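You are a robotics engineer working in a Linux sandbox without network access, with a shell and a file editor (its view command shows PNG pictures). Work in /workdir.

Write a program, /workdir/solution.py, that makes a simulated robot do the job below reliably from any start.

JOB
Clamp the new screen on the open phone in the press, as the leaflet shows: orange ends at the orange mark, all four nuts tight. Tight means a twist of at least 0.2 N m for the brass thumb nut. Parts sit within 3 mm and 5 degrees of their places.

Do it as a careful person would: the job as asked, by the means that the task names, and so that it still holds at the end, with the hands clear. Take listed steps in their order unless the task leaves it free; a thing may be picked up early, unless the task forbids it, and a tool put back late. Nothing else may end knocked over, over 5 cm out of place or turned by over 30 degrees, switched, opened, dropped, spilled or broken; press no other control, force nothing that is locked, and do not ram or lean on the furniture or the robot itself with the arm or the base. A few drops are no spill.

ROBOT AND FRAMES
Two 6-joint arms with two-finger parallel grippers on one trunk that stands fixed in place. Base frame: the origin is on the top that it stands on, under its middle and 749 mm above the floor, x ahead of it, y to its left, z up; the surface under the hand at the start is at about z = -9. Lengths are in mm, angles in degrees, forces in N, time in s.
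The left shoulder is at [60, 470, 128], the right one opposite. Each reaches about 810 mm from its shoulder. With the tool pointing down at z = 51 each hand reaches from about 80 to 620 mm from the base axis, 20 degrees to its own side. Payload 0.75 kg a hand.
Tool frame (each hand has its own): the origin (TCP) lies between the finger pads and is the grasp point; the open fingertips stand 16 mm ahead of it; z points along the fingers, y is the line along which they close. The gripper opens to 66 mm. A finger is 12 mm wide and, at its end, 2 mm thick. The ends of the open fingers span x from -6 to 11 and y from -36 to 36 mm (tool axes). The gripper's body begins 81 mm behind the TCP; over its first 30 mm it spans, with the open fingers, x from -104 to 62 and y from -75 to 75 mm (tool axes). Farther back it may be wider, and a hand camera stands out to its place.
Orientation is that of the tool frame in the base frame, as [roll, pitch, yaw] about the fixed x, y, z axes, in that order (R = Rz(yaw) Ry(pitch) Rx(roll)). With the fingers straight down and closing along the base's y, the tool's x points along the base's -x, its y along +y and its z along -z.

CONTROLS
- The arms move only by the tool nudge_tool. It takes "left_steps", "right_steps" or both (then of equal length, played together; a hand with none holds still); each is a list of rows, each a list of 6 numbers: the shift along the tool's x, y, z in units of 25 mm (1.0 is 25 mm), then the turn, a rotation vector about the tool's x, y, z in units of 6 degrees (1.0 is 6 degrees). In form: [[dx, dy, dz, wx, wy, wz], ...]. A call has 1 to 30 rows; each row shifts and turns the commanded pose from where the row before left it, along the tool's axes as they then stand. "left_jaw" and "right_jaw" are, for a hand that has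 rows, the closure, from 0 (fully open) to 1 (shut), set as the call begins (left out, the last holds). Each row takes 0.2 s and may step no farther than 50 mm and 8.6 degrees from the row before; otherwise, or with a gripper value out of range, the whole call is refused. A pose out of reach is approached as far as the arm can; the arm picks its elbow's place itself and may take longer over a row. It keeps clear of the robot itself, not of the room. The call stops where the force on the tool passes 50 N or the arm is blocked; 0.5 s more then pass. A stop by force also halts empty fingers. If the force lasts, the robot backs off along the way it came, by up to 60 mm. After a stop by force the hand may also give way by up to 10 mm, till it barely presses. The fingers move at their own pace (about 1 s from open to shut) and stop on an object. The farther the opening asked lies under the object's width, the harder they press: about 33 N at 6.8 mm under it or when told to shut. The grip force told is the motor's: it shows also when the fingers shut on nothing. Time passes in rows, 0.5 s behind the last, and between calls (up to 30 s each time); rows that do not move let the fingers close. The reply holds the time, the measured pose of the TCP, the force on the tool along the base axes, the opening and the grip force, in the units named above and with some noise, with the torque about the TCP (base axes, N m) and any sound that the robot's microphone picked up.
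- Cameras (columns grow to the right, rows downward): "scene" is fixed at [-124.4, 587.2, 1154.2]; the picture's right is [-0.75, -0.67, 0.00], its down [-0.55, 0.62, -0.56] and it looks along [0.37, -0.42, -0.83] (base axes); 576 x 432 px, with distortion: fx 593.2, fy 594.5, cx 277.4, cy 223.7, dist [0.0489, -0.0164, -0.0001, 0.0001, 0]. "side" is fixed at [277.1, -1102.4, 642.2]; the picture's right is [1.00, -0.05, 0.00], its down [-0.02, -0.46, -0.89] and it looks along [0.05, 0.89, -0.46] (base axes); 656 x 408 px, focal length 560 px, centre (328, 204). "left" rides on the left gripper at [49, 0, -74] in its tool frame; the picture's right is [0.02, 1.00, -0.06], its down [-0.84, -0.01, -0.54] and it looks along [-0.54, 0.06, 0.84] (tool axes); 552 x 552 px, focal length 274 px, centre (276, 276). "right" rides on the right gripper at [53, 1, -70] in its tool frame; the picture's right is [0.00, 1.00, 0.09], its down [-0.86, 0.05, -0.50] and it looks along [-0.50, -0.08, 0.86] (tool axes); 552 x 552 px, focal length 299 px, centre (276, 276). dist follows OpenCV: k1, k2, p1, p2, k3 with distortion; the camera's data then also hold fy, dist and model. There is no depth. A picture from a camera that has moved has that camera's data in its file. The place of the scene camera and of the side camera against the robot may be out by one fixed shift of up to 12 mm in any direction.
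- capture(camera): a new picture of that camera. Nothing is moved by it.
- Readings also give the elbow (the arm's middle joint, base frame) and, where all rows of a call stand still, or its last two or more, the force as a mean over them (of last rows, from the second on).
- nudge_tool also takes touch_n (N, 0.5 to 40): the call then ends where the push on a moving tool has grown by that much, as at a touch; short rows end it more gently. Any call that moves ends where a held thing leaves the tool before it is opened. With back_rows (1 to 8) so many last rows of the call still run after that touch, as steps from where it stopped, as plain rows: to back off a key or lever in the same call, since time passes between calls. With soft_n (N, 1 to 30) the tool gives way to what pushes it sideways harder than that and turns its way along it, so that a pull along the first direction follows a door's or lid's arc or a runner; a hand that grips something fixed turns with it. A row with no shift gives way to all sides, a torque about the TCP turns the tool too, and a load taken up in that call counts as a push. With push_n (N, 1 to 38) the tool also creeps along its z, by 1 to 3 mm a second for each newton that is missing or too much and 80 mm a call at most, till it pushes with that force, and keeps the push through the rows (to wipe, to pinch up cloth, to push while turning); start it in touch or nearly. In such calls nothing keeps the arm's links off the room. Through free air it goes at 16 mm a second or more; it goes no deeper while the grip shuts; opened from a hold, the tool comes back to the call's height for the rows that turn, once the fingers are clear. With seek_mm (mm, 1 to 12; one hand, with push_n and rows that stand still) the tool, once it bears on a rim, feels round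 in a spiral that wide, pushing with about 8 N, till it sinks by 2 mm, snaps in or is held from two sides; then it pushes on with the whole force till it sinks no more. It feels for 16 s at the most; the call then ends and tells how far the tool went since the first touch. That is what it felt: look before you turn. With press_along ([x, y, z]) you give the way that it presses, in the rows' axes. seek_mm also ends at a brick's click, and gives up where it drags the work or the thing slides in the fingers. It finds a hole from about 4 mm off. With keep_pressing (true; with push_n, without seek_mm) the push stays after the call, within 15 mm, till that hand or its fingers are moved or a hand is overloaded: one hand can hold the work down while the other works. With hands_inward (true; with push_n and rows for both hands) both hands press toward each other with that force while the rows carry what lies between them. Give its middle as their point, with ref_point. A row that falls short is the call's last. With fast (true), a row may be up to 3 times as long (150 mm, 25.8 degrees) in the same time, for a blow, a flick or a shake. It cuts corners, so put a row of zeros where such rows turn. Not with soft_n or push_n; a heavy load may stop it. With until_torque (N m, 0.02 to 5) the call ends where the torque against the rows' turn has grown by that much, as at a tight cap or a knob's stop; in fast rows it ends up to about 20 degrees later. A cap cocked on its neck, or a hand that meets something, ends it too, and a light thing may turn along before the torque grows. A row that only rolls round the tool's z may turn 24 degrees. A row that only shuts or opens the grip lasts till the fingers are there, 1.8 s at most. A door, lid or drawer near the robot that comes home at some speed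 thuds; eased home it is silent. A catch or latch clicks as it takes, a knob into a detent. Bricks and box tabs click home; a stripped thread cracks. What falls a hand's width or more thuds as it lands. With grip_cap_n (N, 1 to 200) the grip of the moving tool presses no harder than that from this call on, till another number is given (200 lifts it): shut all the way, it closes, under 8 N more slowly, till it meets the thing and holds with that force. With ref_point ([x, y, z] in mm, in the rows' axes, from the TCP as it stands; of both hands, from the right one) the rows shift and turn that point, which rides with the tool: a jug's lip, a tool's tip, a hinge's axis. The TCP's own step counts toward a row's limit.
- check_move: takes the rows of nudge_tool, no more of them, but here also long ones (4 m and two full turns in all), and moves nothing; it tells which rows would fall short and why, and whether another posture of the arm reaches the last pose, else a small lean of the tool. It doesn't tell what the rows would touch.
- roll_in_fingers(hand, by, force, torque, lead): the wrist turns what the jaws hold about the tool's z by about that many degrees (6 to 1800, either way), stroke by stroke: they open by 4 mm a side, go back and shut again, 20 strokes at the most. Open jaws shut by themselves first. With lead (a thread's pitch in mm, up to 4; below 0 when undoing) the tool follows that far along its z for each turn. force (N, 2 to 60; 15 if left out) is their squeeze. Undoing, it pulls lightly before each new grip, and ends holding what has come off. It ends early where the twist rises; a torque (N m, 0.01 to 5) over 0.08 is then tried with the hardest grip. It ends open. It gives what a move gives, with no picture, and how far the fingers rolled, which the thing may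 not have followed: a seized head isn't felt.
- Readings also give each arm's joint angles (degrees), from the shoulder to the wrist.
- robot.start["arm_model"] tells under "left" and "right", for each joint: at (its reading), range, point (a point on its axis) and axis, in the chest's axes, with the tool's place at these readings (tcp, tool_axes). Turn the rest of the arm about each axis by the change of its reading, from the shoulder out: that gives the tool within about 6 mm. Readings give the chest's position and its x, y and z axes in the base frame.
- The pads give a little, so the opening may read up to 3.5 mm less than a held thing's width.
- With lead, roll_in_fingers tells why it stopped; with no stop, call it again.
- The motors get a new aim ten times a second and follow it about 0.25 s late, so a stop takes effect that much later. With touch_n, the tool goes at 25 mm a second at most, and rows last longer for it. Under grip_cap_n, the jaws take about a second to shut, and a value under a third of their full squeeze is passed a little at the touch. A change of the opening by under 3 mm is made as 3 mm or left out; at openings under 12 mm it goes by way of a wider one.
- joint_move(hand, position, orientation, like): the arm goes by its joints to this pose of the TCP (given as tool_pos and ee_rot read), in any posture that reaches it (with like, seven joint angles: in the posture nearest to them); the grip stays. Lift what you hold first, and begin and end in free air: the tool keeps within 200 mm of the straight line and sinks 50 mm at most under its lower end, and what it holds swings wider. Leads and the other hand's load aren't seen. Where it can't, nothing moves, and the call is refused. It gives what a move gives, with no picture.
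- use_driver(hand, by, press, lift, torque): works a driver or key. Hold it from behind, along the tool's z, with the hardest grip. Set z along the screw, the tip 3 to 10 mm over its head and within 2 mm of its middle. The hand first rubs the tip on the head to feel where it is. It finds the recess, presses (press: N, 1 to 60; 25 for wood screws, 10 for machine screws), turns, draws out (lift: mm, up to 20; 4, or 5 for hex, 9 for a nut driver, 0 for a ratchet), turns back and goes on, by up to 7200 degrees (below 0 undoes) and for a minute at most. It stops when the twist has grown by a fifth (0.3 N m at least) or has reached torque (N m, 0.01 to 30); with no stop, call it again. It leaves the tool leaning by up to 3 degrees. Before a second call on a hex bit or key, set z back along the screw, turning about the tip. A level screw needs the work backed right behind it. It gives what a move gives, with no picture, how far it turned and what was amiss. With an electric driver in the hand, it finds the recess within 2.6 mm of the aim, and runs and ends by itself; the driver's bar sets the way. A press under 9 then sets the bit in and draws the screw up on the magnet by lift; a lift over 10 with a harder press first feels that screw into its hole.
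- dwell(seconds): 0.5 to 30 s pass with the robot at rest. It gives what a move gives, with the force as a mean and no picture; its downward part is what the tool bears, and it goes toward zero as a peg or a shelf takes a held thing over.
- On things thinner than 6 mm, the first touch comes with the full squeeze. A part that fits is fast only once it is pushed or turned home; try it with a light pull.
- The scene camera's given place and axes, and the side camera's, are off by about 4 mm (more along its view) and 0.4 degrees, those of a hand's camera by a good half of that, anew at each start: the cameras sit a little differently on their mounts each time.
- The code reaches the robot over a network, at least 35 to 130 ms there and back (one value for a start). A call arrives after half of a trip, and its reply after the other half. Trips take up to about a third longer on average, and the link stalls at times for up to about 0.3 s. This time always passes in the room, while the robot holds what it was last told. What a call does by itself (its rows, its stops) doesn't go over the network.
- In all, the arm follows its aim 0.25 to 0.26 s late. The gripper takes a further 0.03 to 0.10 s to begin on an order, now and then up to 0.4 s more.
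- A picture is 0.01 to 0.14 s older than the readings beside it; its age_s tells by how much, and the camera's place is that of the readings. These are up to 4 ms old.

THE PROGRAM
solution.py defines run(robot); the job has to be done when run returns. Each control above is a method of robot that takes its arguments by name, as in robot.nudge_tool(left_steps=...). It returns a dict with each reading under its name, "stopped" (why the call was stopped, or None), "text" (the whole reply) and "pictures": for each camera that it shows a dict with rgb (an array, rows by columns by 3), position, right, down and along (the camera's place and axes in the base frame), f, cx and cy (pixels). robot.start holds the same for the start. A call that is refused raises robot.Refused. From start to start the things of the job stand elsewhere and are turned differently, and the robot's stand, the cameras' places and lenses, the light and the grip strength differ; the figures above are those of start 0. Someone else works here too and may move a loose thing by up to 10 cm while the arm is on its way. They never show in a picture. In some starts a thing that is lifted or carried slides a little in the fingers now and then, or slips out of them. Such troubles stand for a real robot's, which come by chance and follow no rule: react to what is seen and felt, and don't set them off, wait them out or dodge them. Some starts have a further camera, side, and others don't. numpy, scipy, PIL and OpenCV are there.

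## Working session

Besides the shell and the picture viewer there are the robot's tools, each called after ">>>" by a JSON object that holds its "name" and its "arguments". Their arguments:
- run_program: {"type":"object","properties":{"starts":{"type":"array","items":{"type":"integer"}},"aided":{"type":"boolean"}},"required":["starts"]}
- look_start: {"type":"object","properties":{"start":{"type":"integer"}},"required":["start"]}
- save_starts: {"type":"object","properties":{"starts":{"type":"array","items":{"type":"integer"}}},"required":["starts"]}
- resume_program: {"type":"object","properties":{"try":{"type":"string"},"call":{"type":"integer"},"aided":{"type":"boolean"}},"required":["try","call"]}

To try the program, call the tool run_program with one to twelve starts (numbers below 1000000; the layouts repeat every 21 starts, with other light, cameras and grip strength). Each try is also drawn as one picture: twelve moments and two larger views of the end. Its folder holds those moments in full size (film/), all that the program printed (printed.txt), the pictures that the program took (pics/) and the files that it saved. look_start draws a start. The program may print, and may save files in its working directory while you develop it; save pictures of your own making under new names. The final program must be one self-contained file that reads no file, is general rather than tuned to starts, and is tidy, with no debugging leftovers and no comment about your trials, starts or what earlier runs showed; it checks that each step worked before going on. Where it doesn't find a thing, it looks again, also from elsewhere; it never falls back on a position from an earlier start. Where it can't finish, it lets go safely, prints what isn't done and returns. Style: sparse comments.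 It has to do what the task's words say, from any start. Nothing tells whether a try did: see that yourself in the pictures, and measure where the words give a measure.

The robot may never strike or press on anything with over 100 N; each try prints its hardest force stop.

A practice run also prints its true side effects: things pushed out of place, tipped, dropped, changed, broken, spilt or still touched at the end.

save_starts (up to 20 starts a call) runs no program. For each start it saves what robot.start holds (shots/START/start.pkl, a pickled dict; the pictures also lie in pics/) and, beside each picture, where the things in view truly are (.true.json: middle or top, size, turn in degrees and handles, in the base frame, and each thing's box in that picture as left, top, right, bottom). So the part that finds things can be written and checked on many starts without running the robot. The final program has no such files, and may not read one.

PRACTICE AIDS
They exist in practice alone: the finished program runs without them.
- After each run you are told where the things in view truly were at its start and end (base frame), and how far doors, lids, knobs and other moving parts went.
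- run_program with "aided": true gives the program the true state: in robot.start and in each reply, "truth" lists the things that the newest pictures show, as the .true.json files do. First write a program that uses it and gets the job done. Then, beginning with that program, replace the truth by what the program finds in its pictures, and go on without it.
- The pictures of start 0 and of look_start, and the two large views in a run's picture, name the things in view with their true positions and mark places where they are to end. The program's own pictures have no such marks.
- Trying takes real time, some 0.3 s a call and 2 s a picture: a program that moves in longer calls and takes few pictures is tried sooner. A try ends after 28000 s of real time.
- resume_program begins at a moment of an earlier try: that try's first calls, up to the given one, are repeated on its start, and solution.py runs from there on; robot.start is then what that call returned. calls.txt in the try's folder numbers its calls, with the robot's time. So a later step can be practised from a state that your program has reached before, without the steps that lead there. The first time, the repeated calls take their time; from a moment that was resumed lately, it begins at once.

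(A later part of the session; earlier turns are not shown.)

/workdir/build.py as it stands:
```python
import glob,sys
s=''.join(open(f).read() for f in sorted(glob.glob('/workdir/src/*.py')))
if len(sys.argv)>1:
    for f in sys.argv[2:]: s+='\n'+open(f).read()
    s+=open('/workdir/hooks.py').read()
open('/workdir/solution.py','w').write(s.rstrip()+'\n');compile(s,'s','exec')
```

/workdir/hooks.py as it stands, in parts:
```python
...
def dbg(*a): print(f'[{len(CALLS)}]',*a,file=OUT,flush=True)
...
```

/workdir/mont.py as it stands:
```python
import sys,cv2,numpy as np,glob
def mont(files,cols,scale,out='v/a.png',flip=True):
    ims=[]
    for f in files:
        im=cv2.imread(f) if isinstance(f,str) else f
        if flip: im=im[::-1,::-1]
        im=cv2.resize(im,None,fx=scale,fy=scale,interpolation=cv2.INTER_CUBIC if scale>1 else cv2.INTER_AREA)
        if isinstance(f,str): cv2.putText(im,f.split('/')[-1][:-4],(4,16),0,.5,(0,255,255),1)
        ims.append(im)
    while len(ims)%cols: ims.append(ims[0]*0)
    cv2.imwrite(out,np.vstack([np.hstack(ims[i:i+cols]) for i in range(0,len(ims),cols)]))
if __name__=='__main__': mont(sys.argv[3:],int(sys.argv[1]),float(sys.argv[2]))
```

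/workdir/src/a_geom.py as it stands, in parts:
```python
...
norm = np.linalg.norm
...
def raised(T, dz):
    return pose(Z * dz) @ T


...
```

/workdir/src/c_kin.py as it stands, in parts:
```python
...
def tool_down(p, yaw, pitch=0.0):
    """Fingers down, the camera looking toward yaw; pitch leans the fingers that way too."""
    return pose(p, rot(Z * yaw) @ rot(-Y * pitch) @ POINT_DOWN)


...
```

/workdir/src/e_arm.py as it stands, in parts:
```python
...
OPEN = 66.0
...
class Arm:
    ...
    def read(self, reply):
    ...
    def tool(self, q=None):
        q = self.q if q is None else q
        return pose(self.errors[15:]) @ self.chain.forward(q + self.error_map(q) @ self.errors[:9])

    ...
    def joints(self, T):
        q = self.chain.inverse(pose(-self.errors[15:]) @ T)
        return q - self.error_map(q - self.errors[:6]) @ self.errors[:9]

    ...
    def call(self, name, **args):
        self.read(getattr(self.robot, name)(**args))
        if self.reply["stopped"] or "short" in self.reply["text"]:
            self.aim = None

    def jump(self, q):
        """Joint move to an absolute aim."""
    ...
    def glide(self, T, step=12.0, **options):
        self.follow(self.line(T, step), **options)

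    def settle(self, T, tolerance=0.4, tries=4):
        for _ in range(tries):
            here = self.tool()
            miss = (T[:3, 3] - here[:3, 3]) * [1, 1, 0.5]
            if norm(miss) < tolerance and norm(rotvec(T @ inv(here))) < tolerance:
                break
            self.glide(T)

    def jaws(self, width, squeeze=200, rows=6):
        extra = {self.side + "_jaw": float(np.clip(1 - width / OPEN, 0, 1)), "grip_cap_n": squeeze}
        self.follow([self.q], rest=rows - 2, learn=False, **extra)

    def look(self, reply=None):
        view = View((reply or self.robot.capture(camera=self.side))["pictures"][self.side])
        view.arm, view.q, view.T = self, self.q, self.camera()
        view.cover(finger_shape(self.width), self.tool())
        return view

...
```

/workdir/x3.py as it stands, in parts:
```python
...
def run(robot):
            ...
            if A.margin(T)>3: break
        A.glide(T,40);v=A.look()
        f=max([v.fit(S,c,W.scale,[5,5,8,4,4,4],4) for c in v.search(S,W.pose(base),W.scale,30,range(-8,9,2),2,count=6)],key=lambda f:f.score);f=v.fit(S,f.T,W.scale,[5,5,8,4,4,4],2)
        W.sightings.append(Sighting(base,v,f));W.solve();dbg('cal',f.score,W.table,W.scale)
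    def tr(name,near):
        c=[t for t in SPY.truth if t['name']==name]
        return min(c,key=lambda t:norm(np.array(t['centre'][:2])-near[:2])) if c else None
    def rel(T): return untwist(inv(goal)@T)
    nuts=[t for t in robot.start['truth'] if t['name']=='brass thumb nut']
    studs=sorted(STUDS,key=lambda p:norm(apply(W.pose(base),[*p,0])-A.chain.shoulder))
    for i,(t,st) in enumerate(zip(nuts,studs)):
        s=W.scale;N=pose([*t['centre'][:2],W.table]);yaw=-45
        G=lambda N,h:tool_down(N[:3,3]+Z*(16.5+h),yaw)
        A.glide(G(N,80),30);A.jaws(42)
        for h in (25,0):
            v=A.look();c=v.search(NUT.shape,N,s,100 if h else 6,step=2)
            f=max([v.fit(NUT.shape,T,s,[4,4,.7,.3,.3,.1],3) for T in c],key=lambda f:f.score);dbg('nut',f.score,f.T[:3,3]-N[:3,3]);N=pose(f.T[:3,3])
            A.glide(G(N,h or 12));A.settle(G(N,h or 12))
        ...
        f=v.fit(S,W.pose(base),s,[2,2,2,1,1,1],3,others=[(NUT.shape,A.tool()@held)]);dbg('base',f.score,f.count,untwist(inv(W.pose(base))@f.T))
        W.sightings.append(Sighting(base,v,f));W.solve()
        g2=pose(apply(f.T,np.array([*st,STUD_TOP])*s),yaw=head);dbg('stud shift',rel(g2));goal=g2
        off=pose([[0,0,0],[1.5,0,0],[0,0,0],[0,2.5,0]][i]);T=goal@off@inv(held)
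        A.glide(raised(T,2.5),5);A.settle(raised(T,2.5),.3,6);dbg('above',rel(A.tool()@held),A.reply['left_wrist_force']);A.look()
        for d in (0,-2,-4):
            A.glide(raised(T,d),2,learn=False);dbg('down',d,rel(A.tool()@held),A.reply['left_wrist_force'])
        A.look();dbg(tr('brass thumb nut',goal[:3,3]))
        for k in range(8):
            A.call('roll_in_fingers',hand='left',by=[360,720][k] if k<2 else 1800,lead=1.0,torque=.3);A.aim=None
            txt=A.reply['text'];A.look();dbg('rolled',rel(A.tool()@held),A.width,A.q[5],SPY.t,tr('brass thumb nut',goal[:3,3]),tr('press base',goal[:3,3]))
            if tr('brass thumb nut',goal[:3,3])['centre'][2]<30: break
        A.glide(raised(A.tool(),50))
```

>>> {"name": "run_program", "arguments": {"starts": [1], "aided": true}}

```text
start 1: the program ran to its end; ended at 123 s after 253 calls; force stops 0; side effects: none; picture: runs/012_start1/film.png
truly, at the start (base frame, mm): press base middle [293.0, 77.0, 25.0], turned 93.0 degrees; blue end nest middle [183.0, -7.0, 8.0], turned -144.0 degrees; blue end nest middle [28.0, 316.0, 8.0], turned -161.0 degrees; red bed block middle [122.0, 88.0, -2.0], turned -69.0 degrees; open phone body middle [259.0, -181.0, 9.0], turned -90.0 degrees; new screen middle [342.0, -173.0, 7.0], turned 106.0 degrees; green rubber pad middle [417.0, 55.0, -2.0], turned -73.0 degrees; pressure plate middle [441.0, -162.0, 9.0], turned 115.0 degrees; black cross bar middle [252.0, 252.0, -2.0], turned -70.0 degrees; black cross bar middle [266.0, 438.0, -2.0], turned 32.0 degrees; brass thumb nut middle [205.0, 290.0, 1.0], turned 82.0 degrees; brass thumb nut middle [89.0, 340.0, 1.0], turned 159.0 degrees; brass thumb nut middle [358.0, 288.0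, 1.0], turned 173.0 degrees; brass thumb nut middle [175.0, 377.0, 1.0], turned -23.0 degrees; green main board middle [401.0, -454.0, 7.0], turned -67.0 degrees; brown link board middle [326.0, -439.0, 5.0], turned -67.0 degrees
truly, at the end (base frame, mm): press base middle [293.0, 77.0, 25.0], turned 93.0 degrees; blue end nest middle [183.0, -7.0, 8.0], turned -144.0 degrees; blue end nest middle [28.0, 316.0, 8.0], turned -161.0 degrees; red bed block middle [122.0, 88.0, -2.0], turned -69.0 degrees; open phone body middle [259.0, -181.0, 9.0], turned -90.0 degrees; new screen middle [342.0, -173.0, 7.0], turned 106.0 degrees; green rubber pad middle [417.0, 55.0, -2.0], turned -73.0 degrees; pressure plate middle [441.0, -162.0, 9.0], turned 115.0 degrees; black cross bar middle [252.0, 252.0, -2.0], turned -70.0 degrees; black cross bar middle [266.0, 438.0, -2.0], turned 32.0 degrees; brass thumb nut middle [205.0, 290.0, 1.0], turned 82.0 degrees; brass thumb nut middle [89.0, 340.0, 1.0], turned 159.0 degrees; brass thumb nut middle [358.0, 288.0, 1.0], turned 173.0 degrees; brass thumb nut middle [175.0, 377.0, 1.0], turned -23.0 degrees; white sim reader middle [295.0, -494.0, 6.0], turned -67.0 degrees; brown link board middle [326.0, -439.0, 5.0], turned -67.0 degrees
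```

```bash
cd /workdir && cut -c1-700 runs/012_start1/out.txt
```

```text
[4] {'stopped': None, 'text': "left hand would fall short: row 1, 2 (row 1: the arm would meet the robot's body; short by 8.0 mm and 0.0 degrees; no clear posture reaches the last pose from here; it does with the tool turned by [30.0, 0.0, 0.0] degrees about the base axes)", 'left hand would fall short': "row 1, 2 (row 1: the arm would meet the robot's body; short by 8.0 mm and 0.0 degrees; no clear posture reaches the last pose from here; it does with the tool turned by [30.0, 0.0, 0.0] degrees about the base axes)", 'truth': [{'name': 'press base', 'centre': [293.0, 77.0, 25.0], 'size': [175.0, 120.0, 61.0], 'yaw': 93.0, 'tilt': 0, 'foot_top_z': [-6.0, 55.0]}, {'name': 'blue end nest', 'ce
[4] {'stopped': None, 'text': 'every row is in reach', 'every row is in reach': '', 'truth': [{'name': 'press base', 'centre': [293.0, 77.0, 25.0], 'size': [175.0, 120.0, 61.0], 'yaw': 93.0, 'tilt': 0, 'foot_top_z': [-6.0, 55.0]}, {'name': 'blue end nest', 'centre': [183.0, -7.0, 8.0], 'size': [24.0, 68.0, 28.0], 'yaw': -144.0, 'tilt': 0, 'foot_top_z': [-6.0, 22.0]}, {'name': 'blue end nest', 'centre': [28.0, 316.0, 8.0], 'size': [24.0, 68.0, 28.0], 'yaw': -161.0, 'tilt': 0, 'foot_top_z': [-6.0, 22.0]}, {'name': 'red bed block', 'centre': [122.0, 88.0, -2.0], 'size': [43.0, 35.0, 8.0], 'yaw': -69.0, 'tilt': 0, 'foot_top_z': [-6.0, 2.0]}, {'name': 'open phone body', 'centre': [259.0, -181.0, 
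[4] -90 66 0 0    8.0b  40.0b   8.0b   8.0b    ok     ok 
[4] -90 66 0 15   12.0b    ok     ok     ok     ok     ok 
[6] -90 66 45 0   22.0b   6.0b  57.0b  36.0b    ok     ok 
[6] -90 66 45 15   20.0b   8.0b  26.0b    ok     ok     ok 
[8] -90 66 90 0   37.0b  20.0b   7.0b  66.0b  25.0b    ok 
[8] -90 66 90 15   17.0b  15.0b   7.0b  38.0b    ok     ok 
[10] -90 66 135 0   27.0b  12.0b  78.0b  54.0b  26.0b    ok 
[10] -90 66 135 15   24.0b  14.0b  69.0b  22.0b    ok     ok 
[12] -90 66 165 0   11.0b  70.0b  36.0b  13.0b    ok     ok 
[12] -90 66 165 15   15.0b  53.0b    ok     ok     ok     ok 
[14] -90 30 0 0    9.0b  47.0b   8.0b   8.0b    ok     ok 
[14] -90 30 0 15   13.0b    ok     ok     ok     ok     ok 
[16] -90 30 45 0   15.0b  77.0b  44.0b    ok     ok     ok 
[16] -90 30 45 15   19.0b  75.0b   7.0b    ok     ok     ok 
[18] -90 30 90 0   17.0b   3.0b  56.0b   8.0b   8.0b    ok 
[18] -90 30 90 15   21.0b   3.0b    ok     ok     ok     ok 
[20] -90 30 135 0   14.0b  80.0b  57.0b  30.0b   5.0b    ok 
[20] -90 30 135 15   17.0b  78.0b  36.0b    ok     ok     ok 
[22] -90 30 165 0    8.0b  65.0b  34.0b  12.0b    ok     ok 
[22] -90 30 165 15   11.0b  46.0b    ok     ok     ok     ok 
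[24] -45 66 0 0    9.0b  38.0b    ok     ok     ok     ok 
[24] -45 66 0 15   12.0b    ok     ok     ok     ok     ok 
[26] -45 66 45 0   24.0b  18.0b   4.0b  59.0b  33.0b    ok 
[26] -45 66 45 15    8.0b   7.0b  81.0b  33.0b    ok     ok 
[28] -45 66 90 0   24.0b  19.0b   8.0b  68.0b  41.0b    ok 
[28] -45 66 90 15    7.0b  81.0b  81.0b  54.0b    ok     ok 
[30] -45 66 135 0   23.0b   6.0b  68.0b  44.0b   4.0b    ok 
[30] -45 66 135 15   11.0b   4.0b  57.0b   7.0b    ok     ok 
[32] -45 66 165 0    4.0b  56.0b  24.0b  12.0b    ok     ok 
[32] -45 66 165 15    8.0b  20.0b    ok     ok     ok     ok 
[35] trunk 0   20.0b   3.0b  23.0b    ok     ok     ok 
[37] trunk 45   40.0b   4.0b    ok     ok     ok     ok 
[39] trunk 90   64.0b  21.0b    ok     ok     ok     ok 
[41] trunk 135   49.0b    ok     ok     ok     ok     ok 
[43] trunk 165   14.0b    ok     ok     ok     ok     ok 
[43] cpu 1 t 122.5
```

View /workdir/v/a.png

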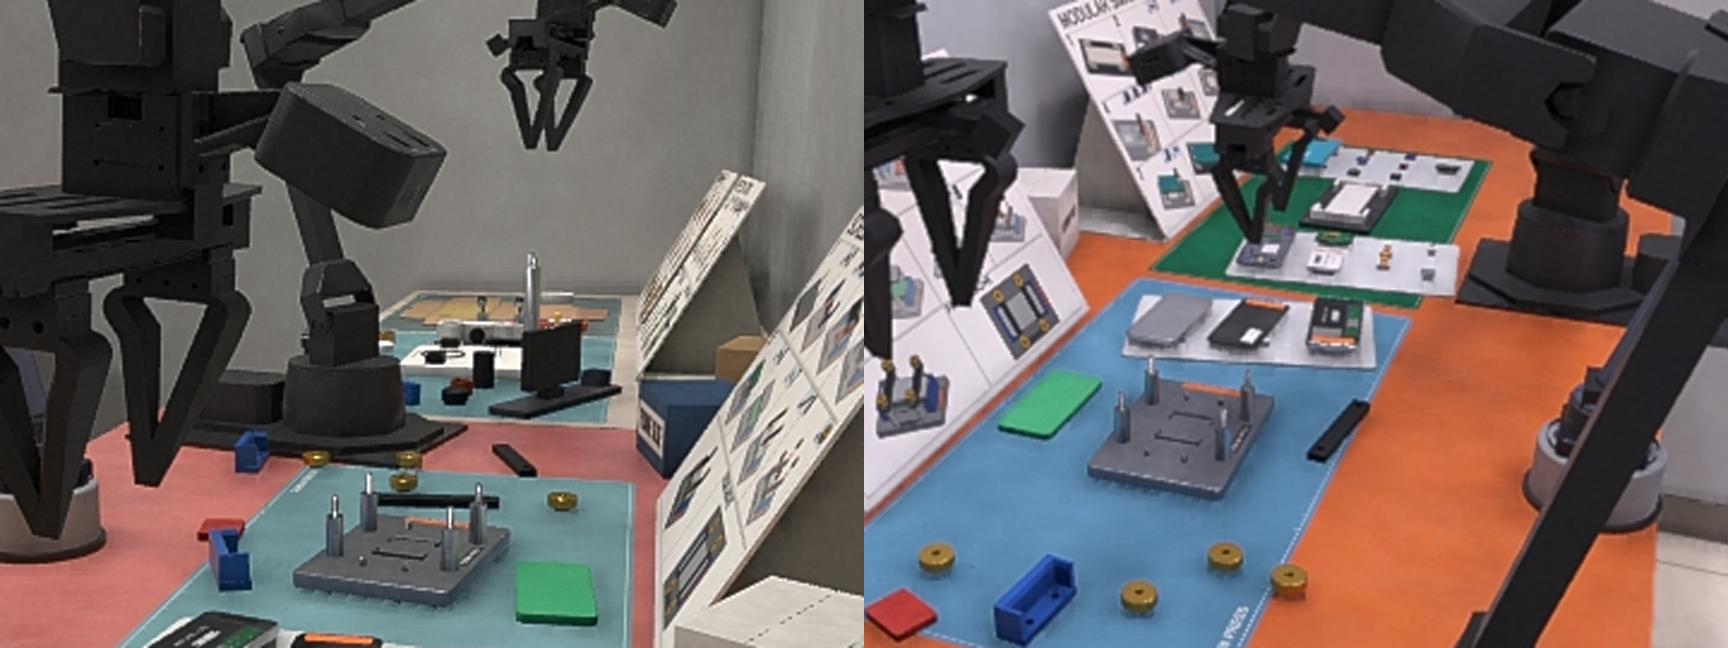

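```bash
cd /workdir && python3 - <<'EOF'
p='/workdir/src/e_arm.py';s=open(p).read()
a=s.index('    def jaws(self');b=s.index('    def look')
s=s[:a]+'''    def play(self, rows, **extra):
        if self.aim is None:
            self.jump(self.q)
        self.call("nudge_tool", **{self.side + "_steps": rows}, **extra)

    def jaws(self, width, squeeze=200, rows=4):
        closure = float(np.clip(1 - width / OPEN, 0, 1))
        self.play([[0] * 6] * rows, grip_cap_n=squeeze, **{self.side + "_jaw": closure})

    def roll(self, angle, step=24.0):
        """Turn about the fingers' axis alone; clockwise from above is positive."""
        n = int(abs(angle) / step) + 1
        self.play([[0, 0, 0, 0, 0, float(angle / n / 6)]] * n)
        if self.aim is not None:
            self.aim = self.aim + np.eye(6)[5] * self.sign * angle

'''+s[b:]
open(p,'w').write(s)
s=open('x3.py').read()
a=s.index("        for k in range(8):");b=s.index("        A.glide(raised(A.tool(),50))")
s=s[:a]+'''        def st(tag):
            t=tr('brass thumb nut',goal[:3,3]);b=tr('press base',goal[:3,3])
            dbg(tag,(A.tool()[:3,3]-goal[:3,3]),'w',A.width,A.reply['left_grasp_force'],'q6',round(A.q[5],1),'lag',A.aim is not None and round(A.aim[5]-A.q[5],2),'tq',A.reply['left_torque'][2],A.reply['left_wrist_force'],'nut',t['yaw'],t['tilt'],t['foot_top_z'],'base',b['centre'],b['yaw'],SPY.t)
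        def at(roll,dz):
            q=A.joints(tool_down(goal[:3,3]+Z*(16.5+dz),head));q[5]=roll*A.sign;return A.tool(q)
        A.roll(160-A.sign*A.q[5],12);st('first')
        if tr('brass thumb nut',goal[:3,3])['tilt']<5:
          for k in range(11):
            A.jaws(27*s+10,200,2);A.roll(-320);A.settle(at(-160,-min(3+k*.9,10)),.6,2);st(' back')
            A.jaws(0,[5,8,12,6][i]);st(' shut')
            A.roll(3);st(' 3deg')
            A.roll(317);st('turn')
            if k in(0,5,10): A.look()
          A.jaws(27*s+10,200,2);A.roll(-160);A.settle(at(0,-10),.6,2);A.jaws(0,30);st('firm')
          for k in range(8): A.roll(1);st(' step')
        A.jaws(42)
'''+s[b:]
s=s.replace("if t['name']=='brass thumb nut']\n    studs","if t['name']=='brass thumb nut' and norm(np.array(t['centre'][:2])-[60,470])>190][:2]\n    studs")
open('x3.py','w').write(s)
EOF
python3 build.py dev x3.py
```

```text
(no output)
```

>>> {"name": "run_program", "arguments": {"starts": [1,14], "aided": true}}

```text
start 1: the program ran to its end; ended at 472 s after 268 calls; force stops 0; side effects: none; picture: runs/013_start1/film.png
truly, at the start (base frame, mm): press base middle [293.0, 77.0, 25.0], turned 93.0 degrees; blue end nest middle [183.0, -7.0, 8.0], turned -144.0 degrees; blue end nest middle [28.0, 316.0, 8.0], turned -161.0 degrees; red bed block middle [122.0, 88.0, -2.0], turned -69.0 degrees; open phone body middle [259.0, -181.0, 9.0], turned -90.0 degrees; new screen middle [342.0, -173.0, 7.0], turned 106.0 degrees; green rubber pad middle [417.0, 55.0, -2.0], turned -73.0 degrees; pressure plate middle [441.0, -162.0, 9.0], turned 115.0 degrees; black cross bar middle [252.0, 252.0, -2.0], turned -70.0 degrees; black cross bar middle [266.0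, 438.0, -2.0], turned 32.0 degrees; brass thumb nut middle [205.0, 290.0, 1.0], turned 82.0 degrees; brass thumb nut middle [89.0, 340.0, 1.0], turned 159.0 degrees; brass thumb nut middle [358.0, 288.0, 1.0], turned 173.0 degrees; brass thumb nut middle [175.0, 377.0, 1.0], turned -23.0 degrees; green main board middle [401.0, -454.0, 7.0], turned -67.0 degrees; brown link board middle [326.0, -439.0, 5.0], turned -67.0 degrees
truly, at the end (base frame, mm): press base middle [313.0, 57.0, 25.0], turned 96.0 degrees; blue end nest middle [183.0, -7.0, 8.0], turned -144.0 degrees; blue end nest middle [28.0, 316.0, 8.0], turned -161.0 degrees; red bed block middle [122.0, 88.0, -2.0], turned -69.0 degrees; open phone body middle [259.0, -181.0, 9.0], turned -90.0 degrees; new screen middle [342.0, -173.0, 7.0], turned 106.0 degrees; green rubber pad middle [417.0, 55.0, -2.0], turned -73.0 degrees; pressure plate middle [441.0, -162.0, 9.0], turned 115.0 degrees; black cross bar middle [252.0, 252.0, -2.0], turned -70.0 degrees; black cross bar middle [266.0, 438.0, -2.0], turned 32.0 degrees; brass thumb nut middle [264.0, 89.0, 54.0], turned 164.0 degrees; brass thumb nut middle [89.0, 340.0, 1.0], turned 159.0 degrees; brass thumb nut middle [335.0, 116.0, 15.0], turned 12.0 degrees; brass thumb nut middle [175.0, 377.0, 1.0], turned -23.0 degrees; white sim reader middle [295.0, -494.0, 6.0], turned -67.0 degrees; brown link board middle [326.0, -439.0, 5.0], turned -67.0 degrees

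start 14: the program ran to its end; ended at 474 s after 264 calls; force stops 0; side effects: none; picture: runs/013_start14/film.png
truly, at the start (base frame, mm): press base middle [334.0, 92.0, 26.0], turned -94.0 degrees; blue end nest middle [441.0, 352.0, 7.0], turned -172.0 degrees; blue end nest middle [252.0, 208.0, 7.0], turned 138.0 degrees; red bed block middle [396.0, 254.0, -4.0], turned -143.0 degrees; open phone body middle [469.0, -176.0, 7.0], turned -82.0 degrees; new screen middle [370.0, -187.0, 4.0], turned -94.0 degrees; green rubber pad middle [463.0, 73.0, -4.0], turned -83.0 degrees; pressure plate middle [275.0, -181.0, 6.0], turned -85.0 degrees; black cross bar middle [128.0, 117.0, -4.0], turned -143.0 degrees; black cross bar middle [178.0, -4.0, -4.0], turned -94.0 degrees; brass thumb nut middle [101.0, 248.0, -1.0], turned -173.0 degrees; brass thumb nut middle [101.0, 348.0, -1.0], turned -163.0 degrees; brass thumb nut middle [357.0, 300.0, -1.0], turned 132.0 degrees; brass thumb nut middle [265.0, 379.0, -1.0], turned -107.0 degrees; ribbed rest middle [369.0, -190.0, -3.0], turned -98.0 degrees; leaflet middle [613.0, 59.0, 121.0], turned -87.0 degrees
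truly, at the end (base frame, mm): press base middle [355.0, 61.0, 26.0], turned -92.0 degrees; blue end nest middle [441.0, 352.0, 7.0], turned -172.0 degrees; blue end nest middle [252.0, 208.0, 7.0], turned 138.0 degrees; red bed block middle [396.0, 254.0, -4.0], turned -143.0 degrees; open phone body middle [469.0, -176.0, 7.0], turned -82.0 degrees; new screen middle [370.0, -187.0, 4.0], turned -94.0 degrees; green rubber pad middle [463.0, 73.0, -4.0], turned -83.0 degrees; pressure plate middle [275.0, -181.0, 6.0], turned -85.0 degrees; black cross bar middle [128.0, 117.0, -4.0], turned -143.0 degrees; black cross bar middle [178.0, -4.0, -4.0], turned -94.0 degrees; brass thumb nut middle [306.0, 104.0, 59.0], turned 60.0 degrees; brass thumb nut middle [101.0, 348.0, -1.0], turned -163.0 degrees; brass thumb nut middle [234.0, 49.0, -1.0], turned -108.0 degrees; brass thumb nut middle [265.0, 379.0, -1.0], turned -107.0 degrees; white sim reader middle [265.0, -468.0, 4.0], turned -93.0 degrees; brown link board middle [322.0, -429.0, 3.0], turned -93.0 degrees
```

```bash
cd /workdir && cut -c1-200 runs/013_start1/out.txt | sed -n 12,75p; ls runs/013_start1/pics | grep png | tr '\n' ' '
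```

```text
[34] stud shift [0.29 0.67 1.1  0.   0.   0.  ]
[41] above [ 0.05  0.43  2.12 -0.04 -0.02  0.12] [2.0, -5.3, -1.6]
[43] down 0 [ 0.22  0.86  0.43  0.03 -0.23  0.17] [0.3, -0.6, 1.7]
[44] down -2 [ 0.02 -0.33 -1.59  0.06 -0.02 -0.03] [0.4, 0.1, 1.1]
[45] down -4 [ 0.94 -0.48 -2.87 -0.   -0.21 -0.05] [0.0, -1.1, 2.1]
[46] {'name': 'brass thumb nut', 'centre': [246.0, 111.0, 61.0], 'size': [26.0, 26.0, 14.0], 'yaw': 72.0, 'tilt': 1, 'foot_top_z': [54.0, 68.0]}
[47] first [ 1.67 -2.98 12.55] w 24.7 18.5 q6 -159.1 lag -0.83 tq 0.08 [1.1, -6.1, -2.1] nut -89.0 0 [53.0, 66.0] base [293.0, 77.0, 25.0] 93.0 74.5
[51]  back [-0.18 -0.11 13.  ] w 36.5 0.1 q6 160.0 lag 0.55 tq -0.04 [2.8, -4.4, -0.5] nut -89.0 0 [53.0, 66.0] base [293.0, 77.0, 25.0] 93.0 82.3
[52]  shut [ 0.24  0.   13.1 ] w 25.7 6.3 q6 160.3 lag 0.23 tq -0.09 [1.7, -4.9, 0.6] nut -89.0 0 [53.0, 66.0] base [293.0, 77.0, 25.0] 93.0 84.5
[53]  3deg [ 0.24  0.09 13.11] w 25.7 6.5 q6 158.2 lag -0.66 tq 0.13 [2.2, -5.7, -0.4] nut -91.0 0 [53.0, 66.0] base [293.0, 77.0, 25.0] 93.0 85.3
[54] turn [ 3.16 -3.19 15.57] w 25.0 4.4 q6 -158.5 lag -0.95 tq 0.05 [3.1, -7.1, -1.2] nut -35.0 0 [52.0, 65.0] base [292.0, 78.0, 25.0] 92.0 88.7
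[59]  back [ 0.32  0.49 12.46] w 36.7 0.1 q6 160.1 lag -0.21 tq 0.04 [-1.2, 2.1, 0.5] nut -35.0 0 [52.0, 65.0] base [292.0, 78.0, 25.0] 92.0 96.3
[60]  shut [-0.27 -0.5  11.49] w 25.2 5.1 q6 160.0 lag -0.21 tq 0.08 [-0.2, 2.5, -0.8] nut -35.0 0 [52.0, 65.0] base [292.0, 78.0, 25.0] 92.0 98.5
[61]  3deg [-0.27 -0.5  11.49] w 25.2 4.9 q6 157.1 lag -0.26 tq 0.04 [-1.4, 3.2, -1.1] nut -38.0 0 [52.0, 65.0] base [292.0, 78.0, 25.0] 92.0 99.3
[62] turn [-0.3  -0.39 11.16] w 25.2 4.8 q6 -159.2 lag -0.96 tq 0.05 [-0.2, 0.7, -0.1] nut 5.0 0 [51.0, 65.0] base [292.0, 78.0, 25.0] 92.0 102.8
[66]  back [-0.49 -0.6  11.36] w 36.0 0.0 q6 160.3 lag -0.57 tq 0.06 [-0.2, -3.9, 0.2] nut 4.0 0 [51.0, 65.0] base [292.0, 78.0, 25.0] 92.0 109.8
[67]  shut [-0.36 -0.42 11.28] w 25.7 6.6 q6 160.0 lag -0.26 tq 0.03 [0.4, -4.7, 0.0] nut 4.0 0 [51.0, 65.0] base [292.0, 78.0, 25.0] 92.0 112.0
[68]  3deg [-0.36 -0.4  11.29] w 25.7 7.1 q6 157.3 lag -0.58 tq 0.07 [-0.6, -4.3, 1.3] nut 2.0 0 [51.0, 65.0] base [292.0, 78.0, 25.0] 92.0 112.8
[69] turn [-0.16 -0.31 11.09] w 25.7 6.8 q6 -159.0 lag -1.26 tq 0.07 [0.4, -5.5, 0.6] nut 45.0 0 [50.0, 64.0] base [292.0, 78.0, 25.0] 92.0 116.2
[71]  back [ 0.33  0.1  11.07] w 36.7 0.0 q6 159.5 lag 0.24 tq -0.02 [1.1, -2.9, -1.2] nut 45.0 0 [50.0, 64.0] base [292.0, 78.0, 25.0] 92.0 121.2
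[72]  shut [-0.54 -0.8  10.5 ] w 25.4 5.2 q6 159.9 lag -0.12 tq -0.03 [1.9, -3.5, 1.1] nut 46.0 0 [50.0, 64.0] base [292.0, 78.0, 25.0] 92.0 123.4
[73]  3deg [-0.46  0.69 10.36] w 25.2 4.3 q6 157.5 lag -0.79 tq 0.12 [0.5, -1.2, 0.8] nut 49.0 0 [50.0, 64.0] base [292.0, 78.0, 25.0] 92.0 124.3
[74] turn [-0.45 -0.01 10.29] w 25.2 4.3 q6 -159.1 lag -1.16 tq 0.08 [1.2, -5.6, -0.2] nut 94.0 0 [49.0, 63.0] base [292.0, 78.0, 25.0] 92.0 127.7
[78]  back [0.77 0.38 8.27] w 36.0 0.1 q6 160.1 lag -0.2 tq 0.03 [-0.2, -2.7, -1.8] nut 93.0 0 [49.0, 63.0] base [292.0, 78.0, 25.0] 92.0 135.2
[79]  shut [-0.47 -0.01  8.55] w 25.7 6.7 q6 160.3 lag -0.39 tq -0.06 [-0.2, -0.7, -0.3] nut 94.0 0 [49.0, 63.0] base [292.0, 78.0, 25.0] 92.0 137.4
[80]  3deg [-0.37  0.    8.54] w 25.7 7.5 q6 158.1 lag -1.18 tq 0.11 [-0.2, -1.6, 0.0] nut 91.0 0 [49.0, 63.0] base [292.0, 78.0, 25.0] 92.0 138.2
[81] turn [-0.67 -0.09  8.35] w 25.7 7.3 q6 -159.2 lag -0.92 tq 0.08 [0.1, -3.3, 0.7] nut 135.0 0 [48.0, 62.0] base [292.0, 78.0, 25.0] 92.0 141.6
[85]  back [0.67 0.21 8.95] w 36.7 0.0 q6 160.1 lag -0.14 tq -0.07 [1.8, -1.7, 0.7] nut 134.0 0 [48.0, 62.0] base [292.0, 78.0, 25.0] 92.0 148.7
[86]  shut [-0.54  0.6   8.75] w 25.7 2.9 q6 160.1 lag -0.23 tq 0.0 [0.6, 0.7, 2.1] nut 134.0 0 [48.0, 62.0] base [292.0, 78.0, 25.0] 92.0 150.9
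[87]  3deg [-0.54  0.59  8.75] w 25.7 3.1 q6 157.5 lag -0.63 tq 0.13 [2.3, -0.8, 0.8] nut 132.0 0 [48.0, 62.0] base [292.0, 78.0, 25.0] 92.0 151.7
[88] turn [-0.55 -0.18  7.86] w 25.0 6.0 q6 -159.2 lag -0.93 tq 0.12 [0.9, -0.2, 0.0] nut -176.0 0 [48.0, 61.0] base [292.0, 78.0, 25.0] 92.0 155.3
[92]  back [0.27 0.19 7.76] w 36.0 0.0 q6 160.3 lag -0.05 tq -0.04 [0.7, -1.9, -1.9] nut -176.0 0 [48.0, 61.0] base [292.0, 78.0, 25.0] 92.0 161.2
[93]  shut [-0.27  0.51  7.95] w 25.7 6.7 q6 160.5 lag -0.29 tq 0.02 [0.0, -2.4, 0.3] nut -176.0 0 [48.0, 61.0] base [292.0, 78.0, 25.0] 92.0 163.4
[94]  3deg [-0.26  0.5   7.95] w 25.7 6.3 q6 158.3 lag -1.1 tq 0.14 [-0.6, -1.0, -0.1] nut -178.0 0 [48.0, 61.0] base [292.0, 78.0, 25.0] 92.0 164.2
[95] turn [ 1.88 -1.69  9.7 ] w 25.4 4.2 q6 -158.3 lag -1.51 tq 0.08 [0.7, -4.3, -0.3] nut 160.0 0 [48.0, 61.0] base [291.0, 79.0, 25.0] 92.0 167.6
[99]  back [-0.05 -0.19  7.15] w 36.2 0.1 q6 160.2 lag -0.94 tq 0.1 [-2.4, 4.4, 1.0] nut 160.0 0 [48.0, 61.0] base [291.0, 79.0, 25.0] 92.0 174.7
[100]  shut [-0.46 -0.59  6.24] w 25.7 7.6 q6 159.8 lag -0.54 tq 0.06 [-1.9, 1.1, 1.3] nut 160.0 0 [48.0, 61.0] base [291.0, 79.0, 25.0] 92.0 176.9
[101]  3deg [-0.45 -1.1   6.25] w 25.7 6.5 q6 157.3 lag -1.02 tq 0.01 [-2.1, 1.3, -0.3] nut 160.0 0 [48.0, 61.0] base [291.0, 79.0, 25.0] 92.0 177.7
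[102]   reply nudge_tool stopped in row 13 (left hand): the held thing left the tool; the commanded pose is now the measured one ['stopped in row 13 (left hand): the held thing left the tool; the comm
[102] turn [16.06 -0.22 10.01] w 19.2 1.3 q6 -124.9 lag False tq -0.05 [-0.4, -1.9, -0.7] nut 160.0 0 [48.0, 61.0] base [293.0, 77.0, 25.0] 92.0 181.3
[105]   reply nudge_tool None ['left hand out of reach, approached as far as the arm can: row 14 (row 14: joint 6 at its end (1 is at the shoulder); short by 1.0 mm and 19.0 degrees)']
[108]  back [-0.86  0.11  6.84] w 36.5 0.2 q6 160.1 lag 0.25 tq -0.08 [3.1, -5.7, -0.8] nut 164.0 0 [48.0, 61.0] base [313.0, 56.0, 25.0] 96.0 190.8
[109]  shut [-1.46  0.71  6.45] w 0.0 0.1 q6 160.2 lag 0.17 tq -0.06 [2.1, -3.0, -0.4] nut 164.0 0 [48.0, 61.0] base [313.0, 56.0, 25.0] 96.0 194.2
[110]  3deg [-1.96  0.81  6.45] w 0.0 0.2 q6 157.6 lag -0.26 tq 0.05 [2.1, -2.6, -1.1] nut 164.0 0 [48.0, 61.0] base [313.0, 56.0, 25.0] 96.0 195.1
[111] turn [-1.97  0.13  6.34] w 0.0 0.1 q6 -158.7 lag -0.95 tq 0.04 [2.4, -5.2, -1.1] nut 164.0 0 [48.0, 61.0] base [313.0, 56.0, 25.0] 96.0 198.5
[115]  back [-0.63  0.11  5.96] w 36.0 0.0 q6 160.2 lag -0.54 tq 0.09 [-2.2, 4.1, 0.1] nut 164.0 0 [48.0, 61.0] base [313.0, 56.0, 25.0] 96.0 206.1
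[116]  shut [-1.05  0.51  4.82] w 0.0 6.8 q6 160.0 lag -0.35 tq 0.02 [-2.4, 5.9, 0.1] nut 164.0 0 [48.0, 61.0] base [313.0, 56.0, 25.0] 96.0 209.5
[117]  3deg [-1.04 -0.19  4.85] w 0.0 6.9 q6 157.2 lag -0.54 tq 0.03 [-0.4, 0.2, 0.5] nut 164.0 0 [48.0, 61.0] base [313.0, 56.0, 25.0] 96.0 210.3
[118] turn [-1.45 -0.39  4.23] w 0.0 6.6 q6 -159.5 lag -0.82 tq 0.04 [-2.3, 4.1, -0.2] nut 164.0 0 [48.0, 61.0] base [313.0, 56.0, 25.0] 96.0 213.7
[122]  back [-16.07  -8.84   7.96] w 34.8 0.1 q6 159.8 lag 0.36 tq -0.11 [-8.9, -3.1, 7.1] nut 164.0 0 [48.0, 61.0] base [313.0, 56.0, 25.0] 96.0 221.7
[123]  shut [4.75 2.38 5.22] w 0.0 12.4 q6 160.2 lag 0.0 tq 0.0 [0.1, -1.7, 1.4] nut 164.0 0 [48.0, 61.0] base [313.0, 56.0, 25.0] 96.0 225.1
[124]  3deg [5.64 2.79 5.01] w 0.0 12.5 q6 157.9 lag -0.75 tq 0.09 [-0.1, -0.6, 1.8] nut 164.0 0 [48.0, 61.0] base [313.0, 56.0, 25.0] 96.0 225.9
[125] turn [4.64 3.57 4.09] w 0.0 13.6 q6 -159.1 lag -0.77 tq 0.05 [0.6, -0.3, 0.9] nut 164.0 0 [48.0, 61.0] base [313.0, 56.0, 25.0] 96.0 229.3
[131] firm [ 0.08 -0.51  6.46] w 0.0 26.1 q6 -0.2 lag -0.29 tq -0.01 [3.9, -5.3, -0.2] nut 164.0 0 [48.0, 61.0] base [313.0, 57.0, 25.0] 96.0 237.0
[132]  step [-0.52 -0.12  6.56] w 0.0 25.9 q6 -0.8 lag -0.69 tq 0.05 [1.2, -1.3, -1.0] nut 164.0 0 [48.0, 61.0] base [313.0, 57.0, 25.0] 96.0 237.8
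[133]  step [-0.33 -0.02  6.55] w 0.0 26.0 q6 -1.8 lag -0.66 tq 0.08 [1.9, -3.0, -0.9] nut 164.0 0 [48.0, 61.0] base [313.0, 57.0, 25.0] 96.0 238.6
[134]  step [-0.21 -1.2   6.1 ] w 0.0 26.1 q6 -3.2 lag -0.3 tq 0.01 [1.7, -2.6, -0.8] nut 164.0 0 [48.0, 61.0] base [313.0, 57.0, 25.0] 96.0 239.4
[135]  step [-0.13  0.3   5.95] w 0.0 26.1 q6 -3.9 lag -0.57 tq 0.04 [2.4, -3.6, -1.0] nut 164.0 0 [48.0, 61.0] base [313.0, 57.0, 25.0] 96.0 240.3
[136]  step [-0.22 -0.59  5.57] w 0.0 26.0 q6 -4.9 lag -0.57 tq 0.06 [2.0, -5.6, 0.0] nut 164.0 0 [48.0, 61.0] base [313.0, 57.0, 25.0] 96.0 241.1
[137]  step [-0.92 -0.2   5.77] w 0.0 25.9 q6 -6.3 lag -0.17 tq 0.07 [0.6, -3.0, -2.0] nut 164.0 0 [48.0, 61.0] base [313.0, 57.0, 25.0] 96.0 241.9
[138]  step [-0.81 -0.4   5.69] w 0.0 25.7 q6 -6.9 lag -0.57 tq 0.07 [2.5, -5.9, -1.1] nut 164.0 0 [48.0, 61.0] base [313.0, 57.0, 25.0] 96.0 242.7
[139]  step [-0.03  0.31  5.66] w 0.0 25.4 q6 -7.5 lag -0.96 tq 0.06 [2.3, -2.5, -1.2] nut 164.0 0 [48.0, 61.0] base [313.0, 57.0, 25.0] 96.0 243.5
[144] nut 0.7462006993320643 [ 2.83 -4.26  0.4 ]
[150] nut 0.7743459395313623 [-0.63  0.46  0.52]
000_left.png 000_right.png 000_scene.png 000_side.png 005_left.png 007_left.png 010_left.png 013_left.png 015_left.png 020_left.png 027_left.png 040_left.png 042_left.png 052_left.png 056_left.png 068_left.png 111_left.png 155_left.png 175_left.png 181_left.png 196_left.png 198_left.png 205_left.png 210_left.png 220_left.png 259_left.png 295_left.png 
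```

```bash
cd /workdir && grep -v -E ' back| shut| 3deg| step' runs/013_start14/out.txt | cut -c1-180 | sed -n 8,27p;  cut -c1-180 runs/013_start1/out.txt | sed -n 76,88p; python3 mont.py 4 .8 runs/013_start1/pics/{027,040,042,052,056,068,111,020}_left.png
```

```text
[30] at grasp [-0.13 -0.73 -0.24  0.08 -0.05  0.11]
[31] width 27.9 29.344354182395538 19.2
[33] held [-0.09 -0.86 -0.53  0.11  0.11 -0.  ] 0.6875233346804205 [ 0.24 -0.11 17.28]
[35] base 0.6861152953110308 204.39266273370777 [-0.13  1.08  0.45  0.4   0.08 -0.03]
[35] stud shift [0.34 0.52 0.14 0.   0.   0.  ]
[42] above [ 0.42  1.14  2.18  0.26 -0.05 -0.13] [2.8, -3.7, -1.5]
[44] down 0 [ 1.22  0.01  0.88 -0.02 -0.24 -0.02] [-0.3, 0.3, 2.2]
[45] down -2 [ 1.67 -0.3  -0.73 -0.08 -0.34 -0.02] [0.7, -0.4, 2.0]
[46] down -4 [ 1.65 -0.14 -0.73 -0.03 -0.34 -0.03] [0.2, -0.7, 7.7]
[47] {'name': 'brass thumb nut', 'centre': [288.0, 134.0, 68.0], 'size': [29.0, 29.0, 15.0], 'yaw': 178.0, 'tilt': 0, 'foot_top_z': [60.0, 75.0]}
[48] first [ 0.44 -0.69 13.34] w 27.7 18.0 q6 -159.5 lag -0.47 tq 0.04 [-1.6, 3.4, 1.3] nut 9.0 0 [56.0, 72.0] base [335.0, 92.0, 26.0] -94.0 75.8
[55] turn [-0.04 -0.49 13.95] w 28.6 6.6 q6 -159.5 lag -0.49 tq 0.1 [3.3, -3.1, 0.3] nut 49.0 0 [56.0, 71.0] base [335.0, 92.0, 26.0] -94.0 89.7
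[62] turn [-0.55 -0.19 10.99] w 28.8 6.7 q6 -158.9 lag -0.86 tq 0.06 [-2.0, 1.6, -0.1] nut 90.0 0 [55.0, 70.0] base [335.0, 92.0, 26.0] -94.0 101.8
[69] turn [-0.44 -0.48  9.67] w 27.9 3.6 q6 -159.5 lag -0.83 tq 0.09 [2.1, -0.5, 0.7] nut 131.0 0 [54.0, 69.0] base [335.0, 92.0, 26.0] -94.0 115.0
[76] turn [-0.72 -0.38 10.76] w 28.8 6.5 q6 -158.9 lag -0.88 tq 0.03 [0.3, 0.5, 0.6] nut 172.0 0 [53.0, 68.0] base [335.0, 92.0, 26.0] -94.0 128.4
[83] turn [ 0.96 -1.21  8.95] w 28.1 3.4 q6 -159.3 lag -1.16 tq 0.06 [0.4, -4.6, -0.3] nut -139.0 0 [52.0, 67.0] base [335.0, 92.0, 26.0] -94.0 141.6
[89]   reply nudge_tool stopped in row 14 (left hand): the held thing left the tool; the commanded pose is now the measured one ['stopped in row 14 (left hand): the held thing left
[89] turn [ 6.87 -5.31 13.77] w 0.8 1.5 q6 -159.4 lag False tq 0.04 [-1.4, -0.6, -1.6] nut 60.0 0 [51.0, 66.0] base [327.0, 97.0, 26.0] -93.0 156.1
[98] turn [-1.42  0.3   6.18] w 0.0 17.2 q6 -158.9 lag -0.93 tq 0.06 [2.4, 0.8, 1.5] nut 64.0 0 [51.0, 66.0] base [331.0, 77.0, 26.0] -88.0 174.9
[105] turn [ 3.46 -1.11  4.4 ] w 0.0 25.7 q6 -159.1 lag -0.87 tq 0.06 [-1.6, 1.5, 1.1] nut 62.0 0 [51.0, 66.0] base [346.0, 67.0, 26.0] -90.0 190.3
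[160] at grasp [-0.02  0.05  0.05  0.02  0.01 -0.1 ]
[161] width 24.7 26.124653018203524 18.7
[163] held [ 0.15  0.02 -0.75  0.03  0.92 -0.  ] 0.6157733147540179 [-0.14 -0.03 17.2 ]
[165] base 0.054144988647139965 256.60713711974427 [ 0.16 -0.26 -0.86 -0.01 -0.14  0.49]
[165] stud shift [-0.39  0.12 -0.76  0.    0.    0.  ]
[171] above [ 1.46  0.11  2.46 -0.   -0.03 -0.03] [-4.2, 4.7, -0.2]
[173] down 0 [ 1.16  0.67  0.33  0.15  0.05 -0.11] [0.0, -1.1, 1.3]
[174] down -2 [ 0.79  0.73 -1.49  0.13  0.28 -0.11] [0.3, 0.1, 0.8]
[175] down -4 [ 1.52  0.42 -3.45  0.15 -0.11 -0.11] [1.3, -1.4, 1.6]
[176] {'name': 'brass thumb nut', 'centre': [339.0, 114.0, 58.0], 'size': [26.0, 26.0, 14.0], 'yaw': 159.0, 'tilt': 1, 'foot_top_z': [51.0, 65.0]}
[177] first [ 0.31 -0.81 11.72] w 24.7 18.8 q6 -159.2 lag -1.13 tq 0.09 [-0.8, -0.2, 1.0] nut 6.0 1 [48.0, 62.0] base [313.0, 57.0, 25.0] 96.0 294.9
[181]  back [ 0.36 -1.02 13.09] w 35.8 0.0 q6 160.1 lag -0.56 tq 0.05 [3.9, -6.3, -0.7] nut 12.0 9 [6.0, 24.0] base [313.0, 57.0, 25.0] 96.0 301.9
[182]  shut [ 0.35 -0.82 12.88] w 0.0 0.0 q6 160.1 lag -0.52 tq -0.01 [4.3, -4.8, -0.9] nut 12.0 9 [6.0, 24.0] base [313.0, 57.0, 25.0] 96.0 305.1
```

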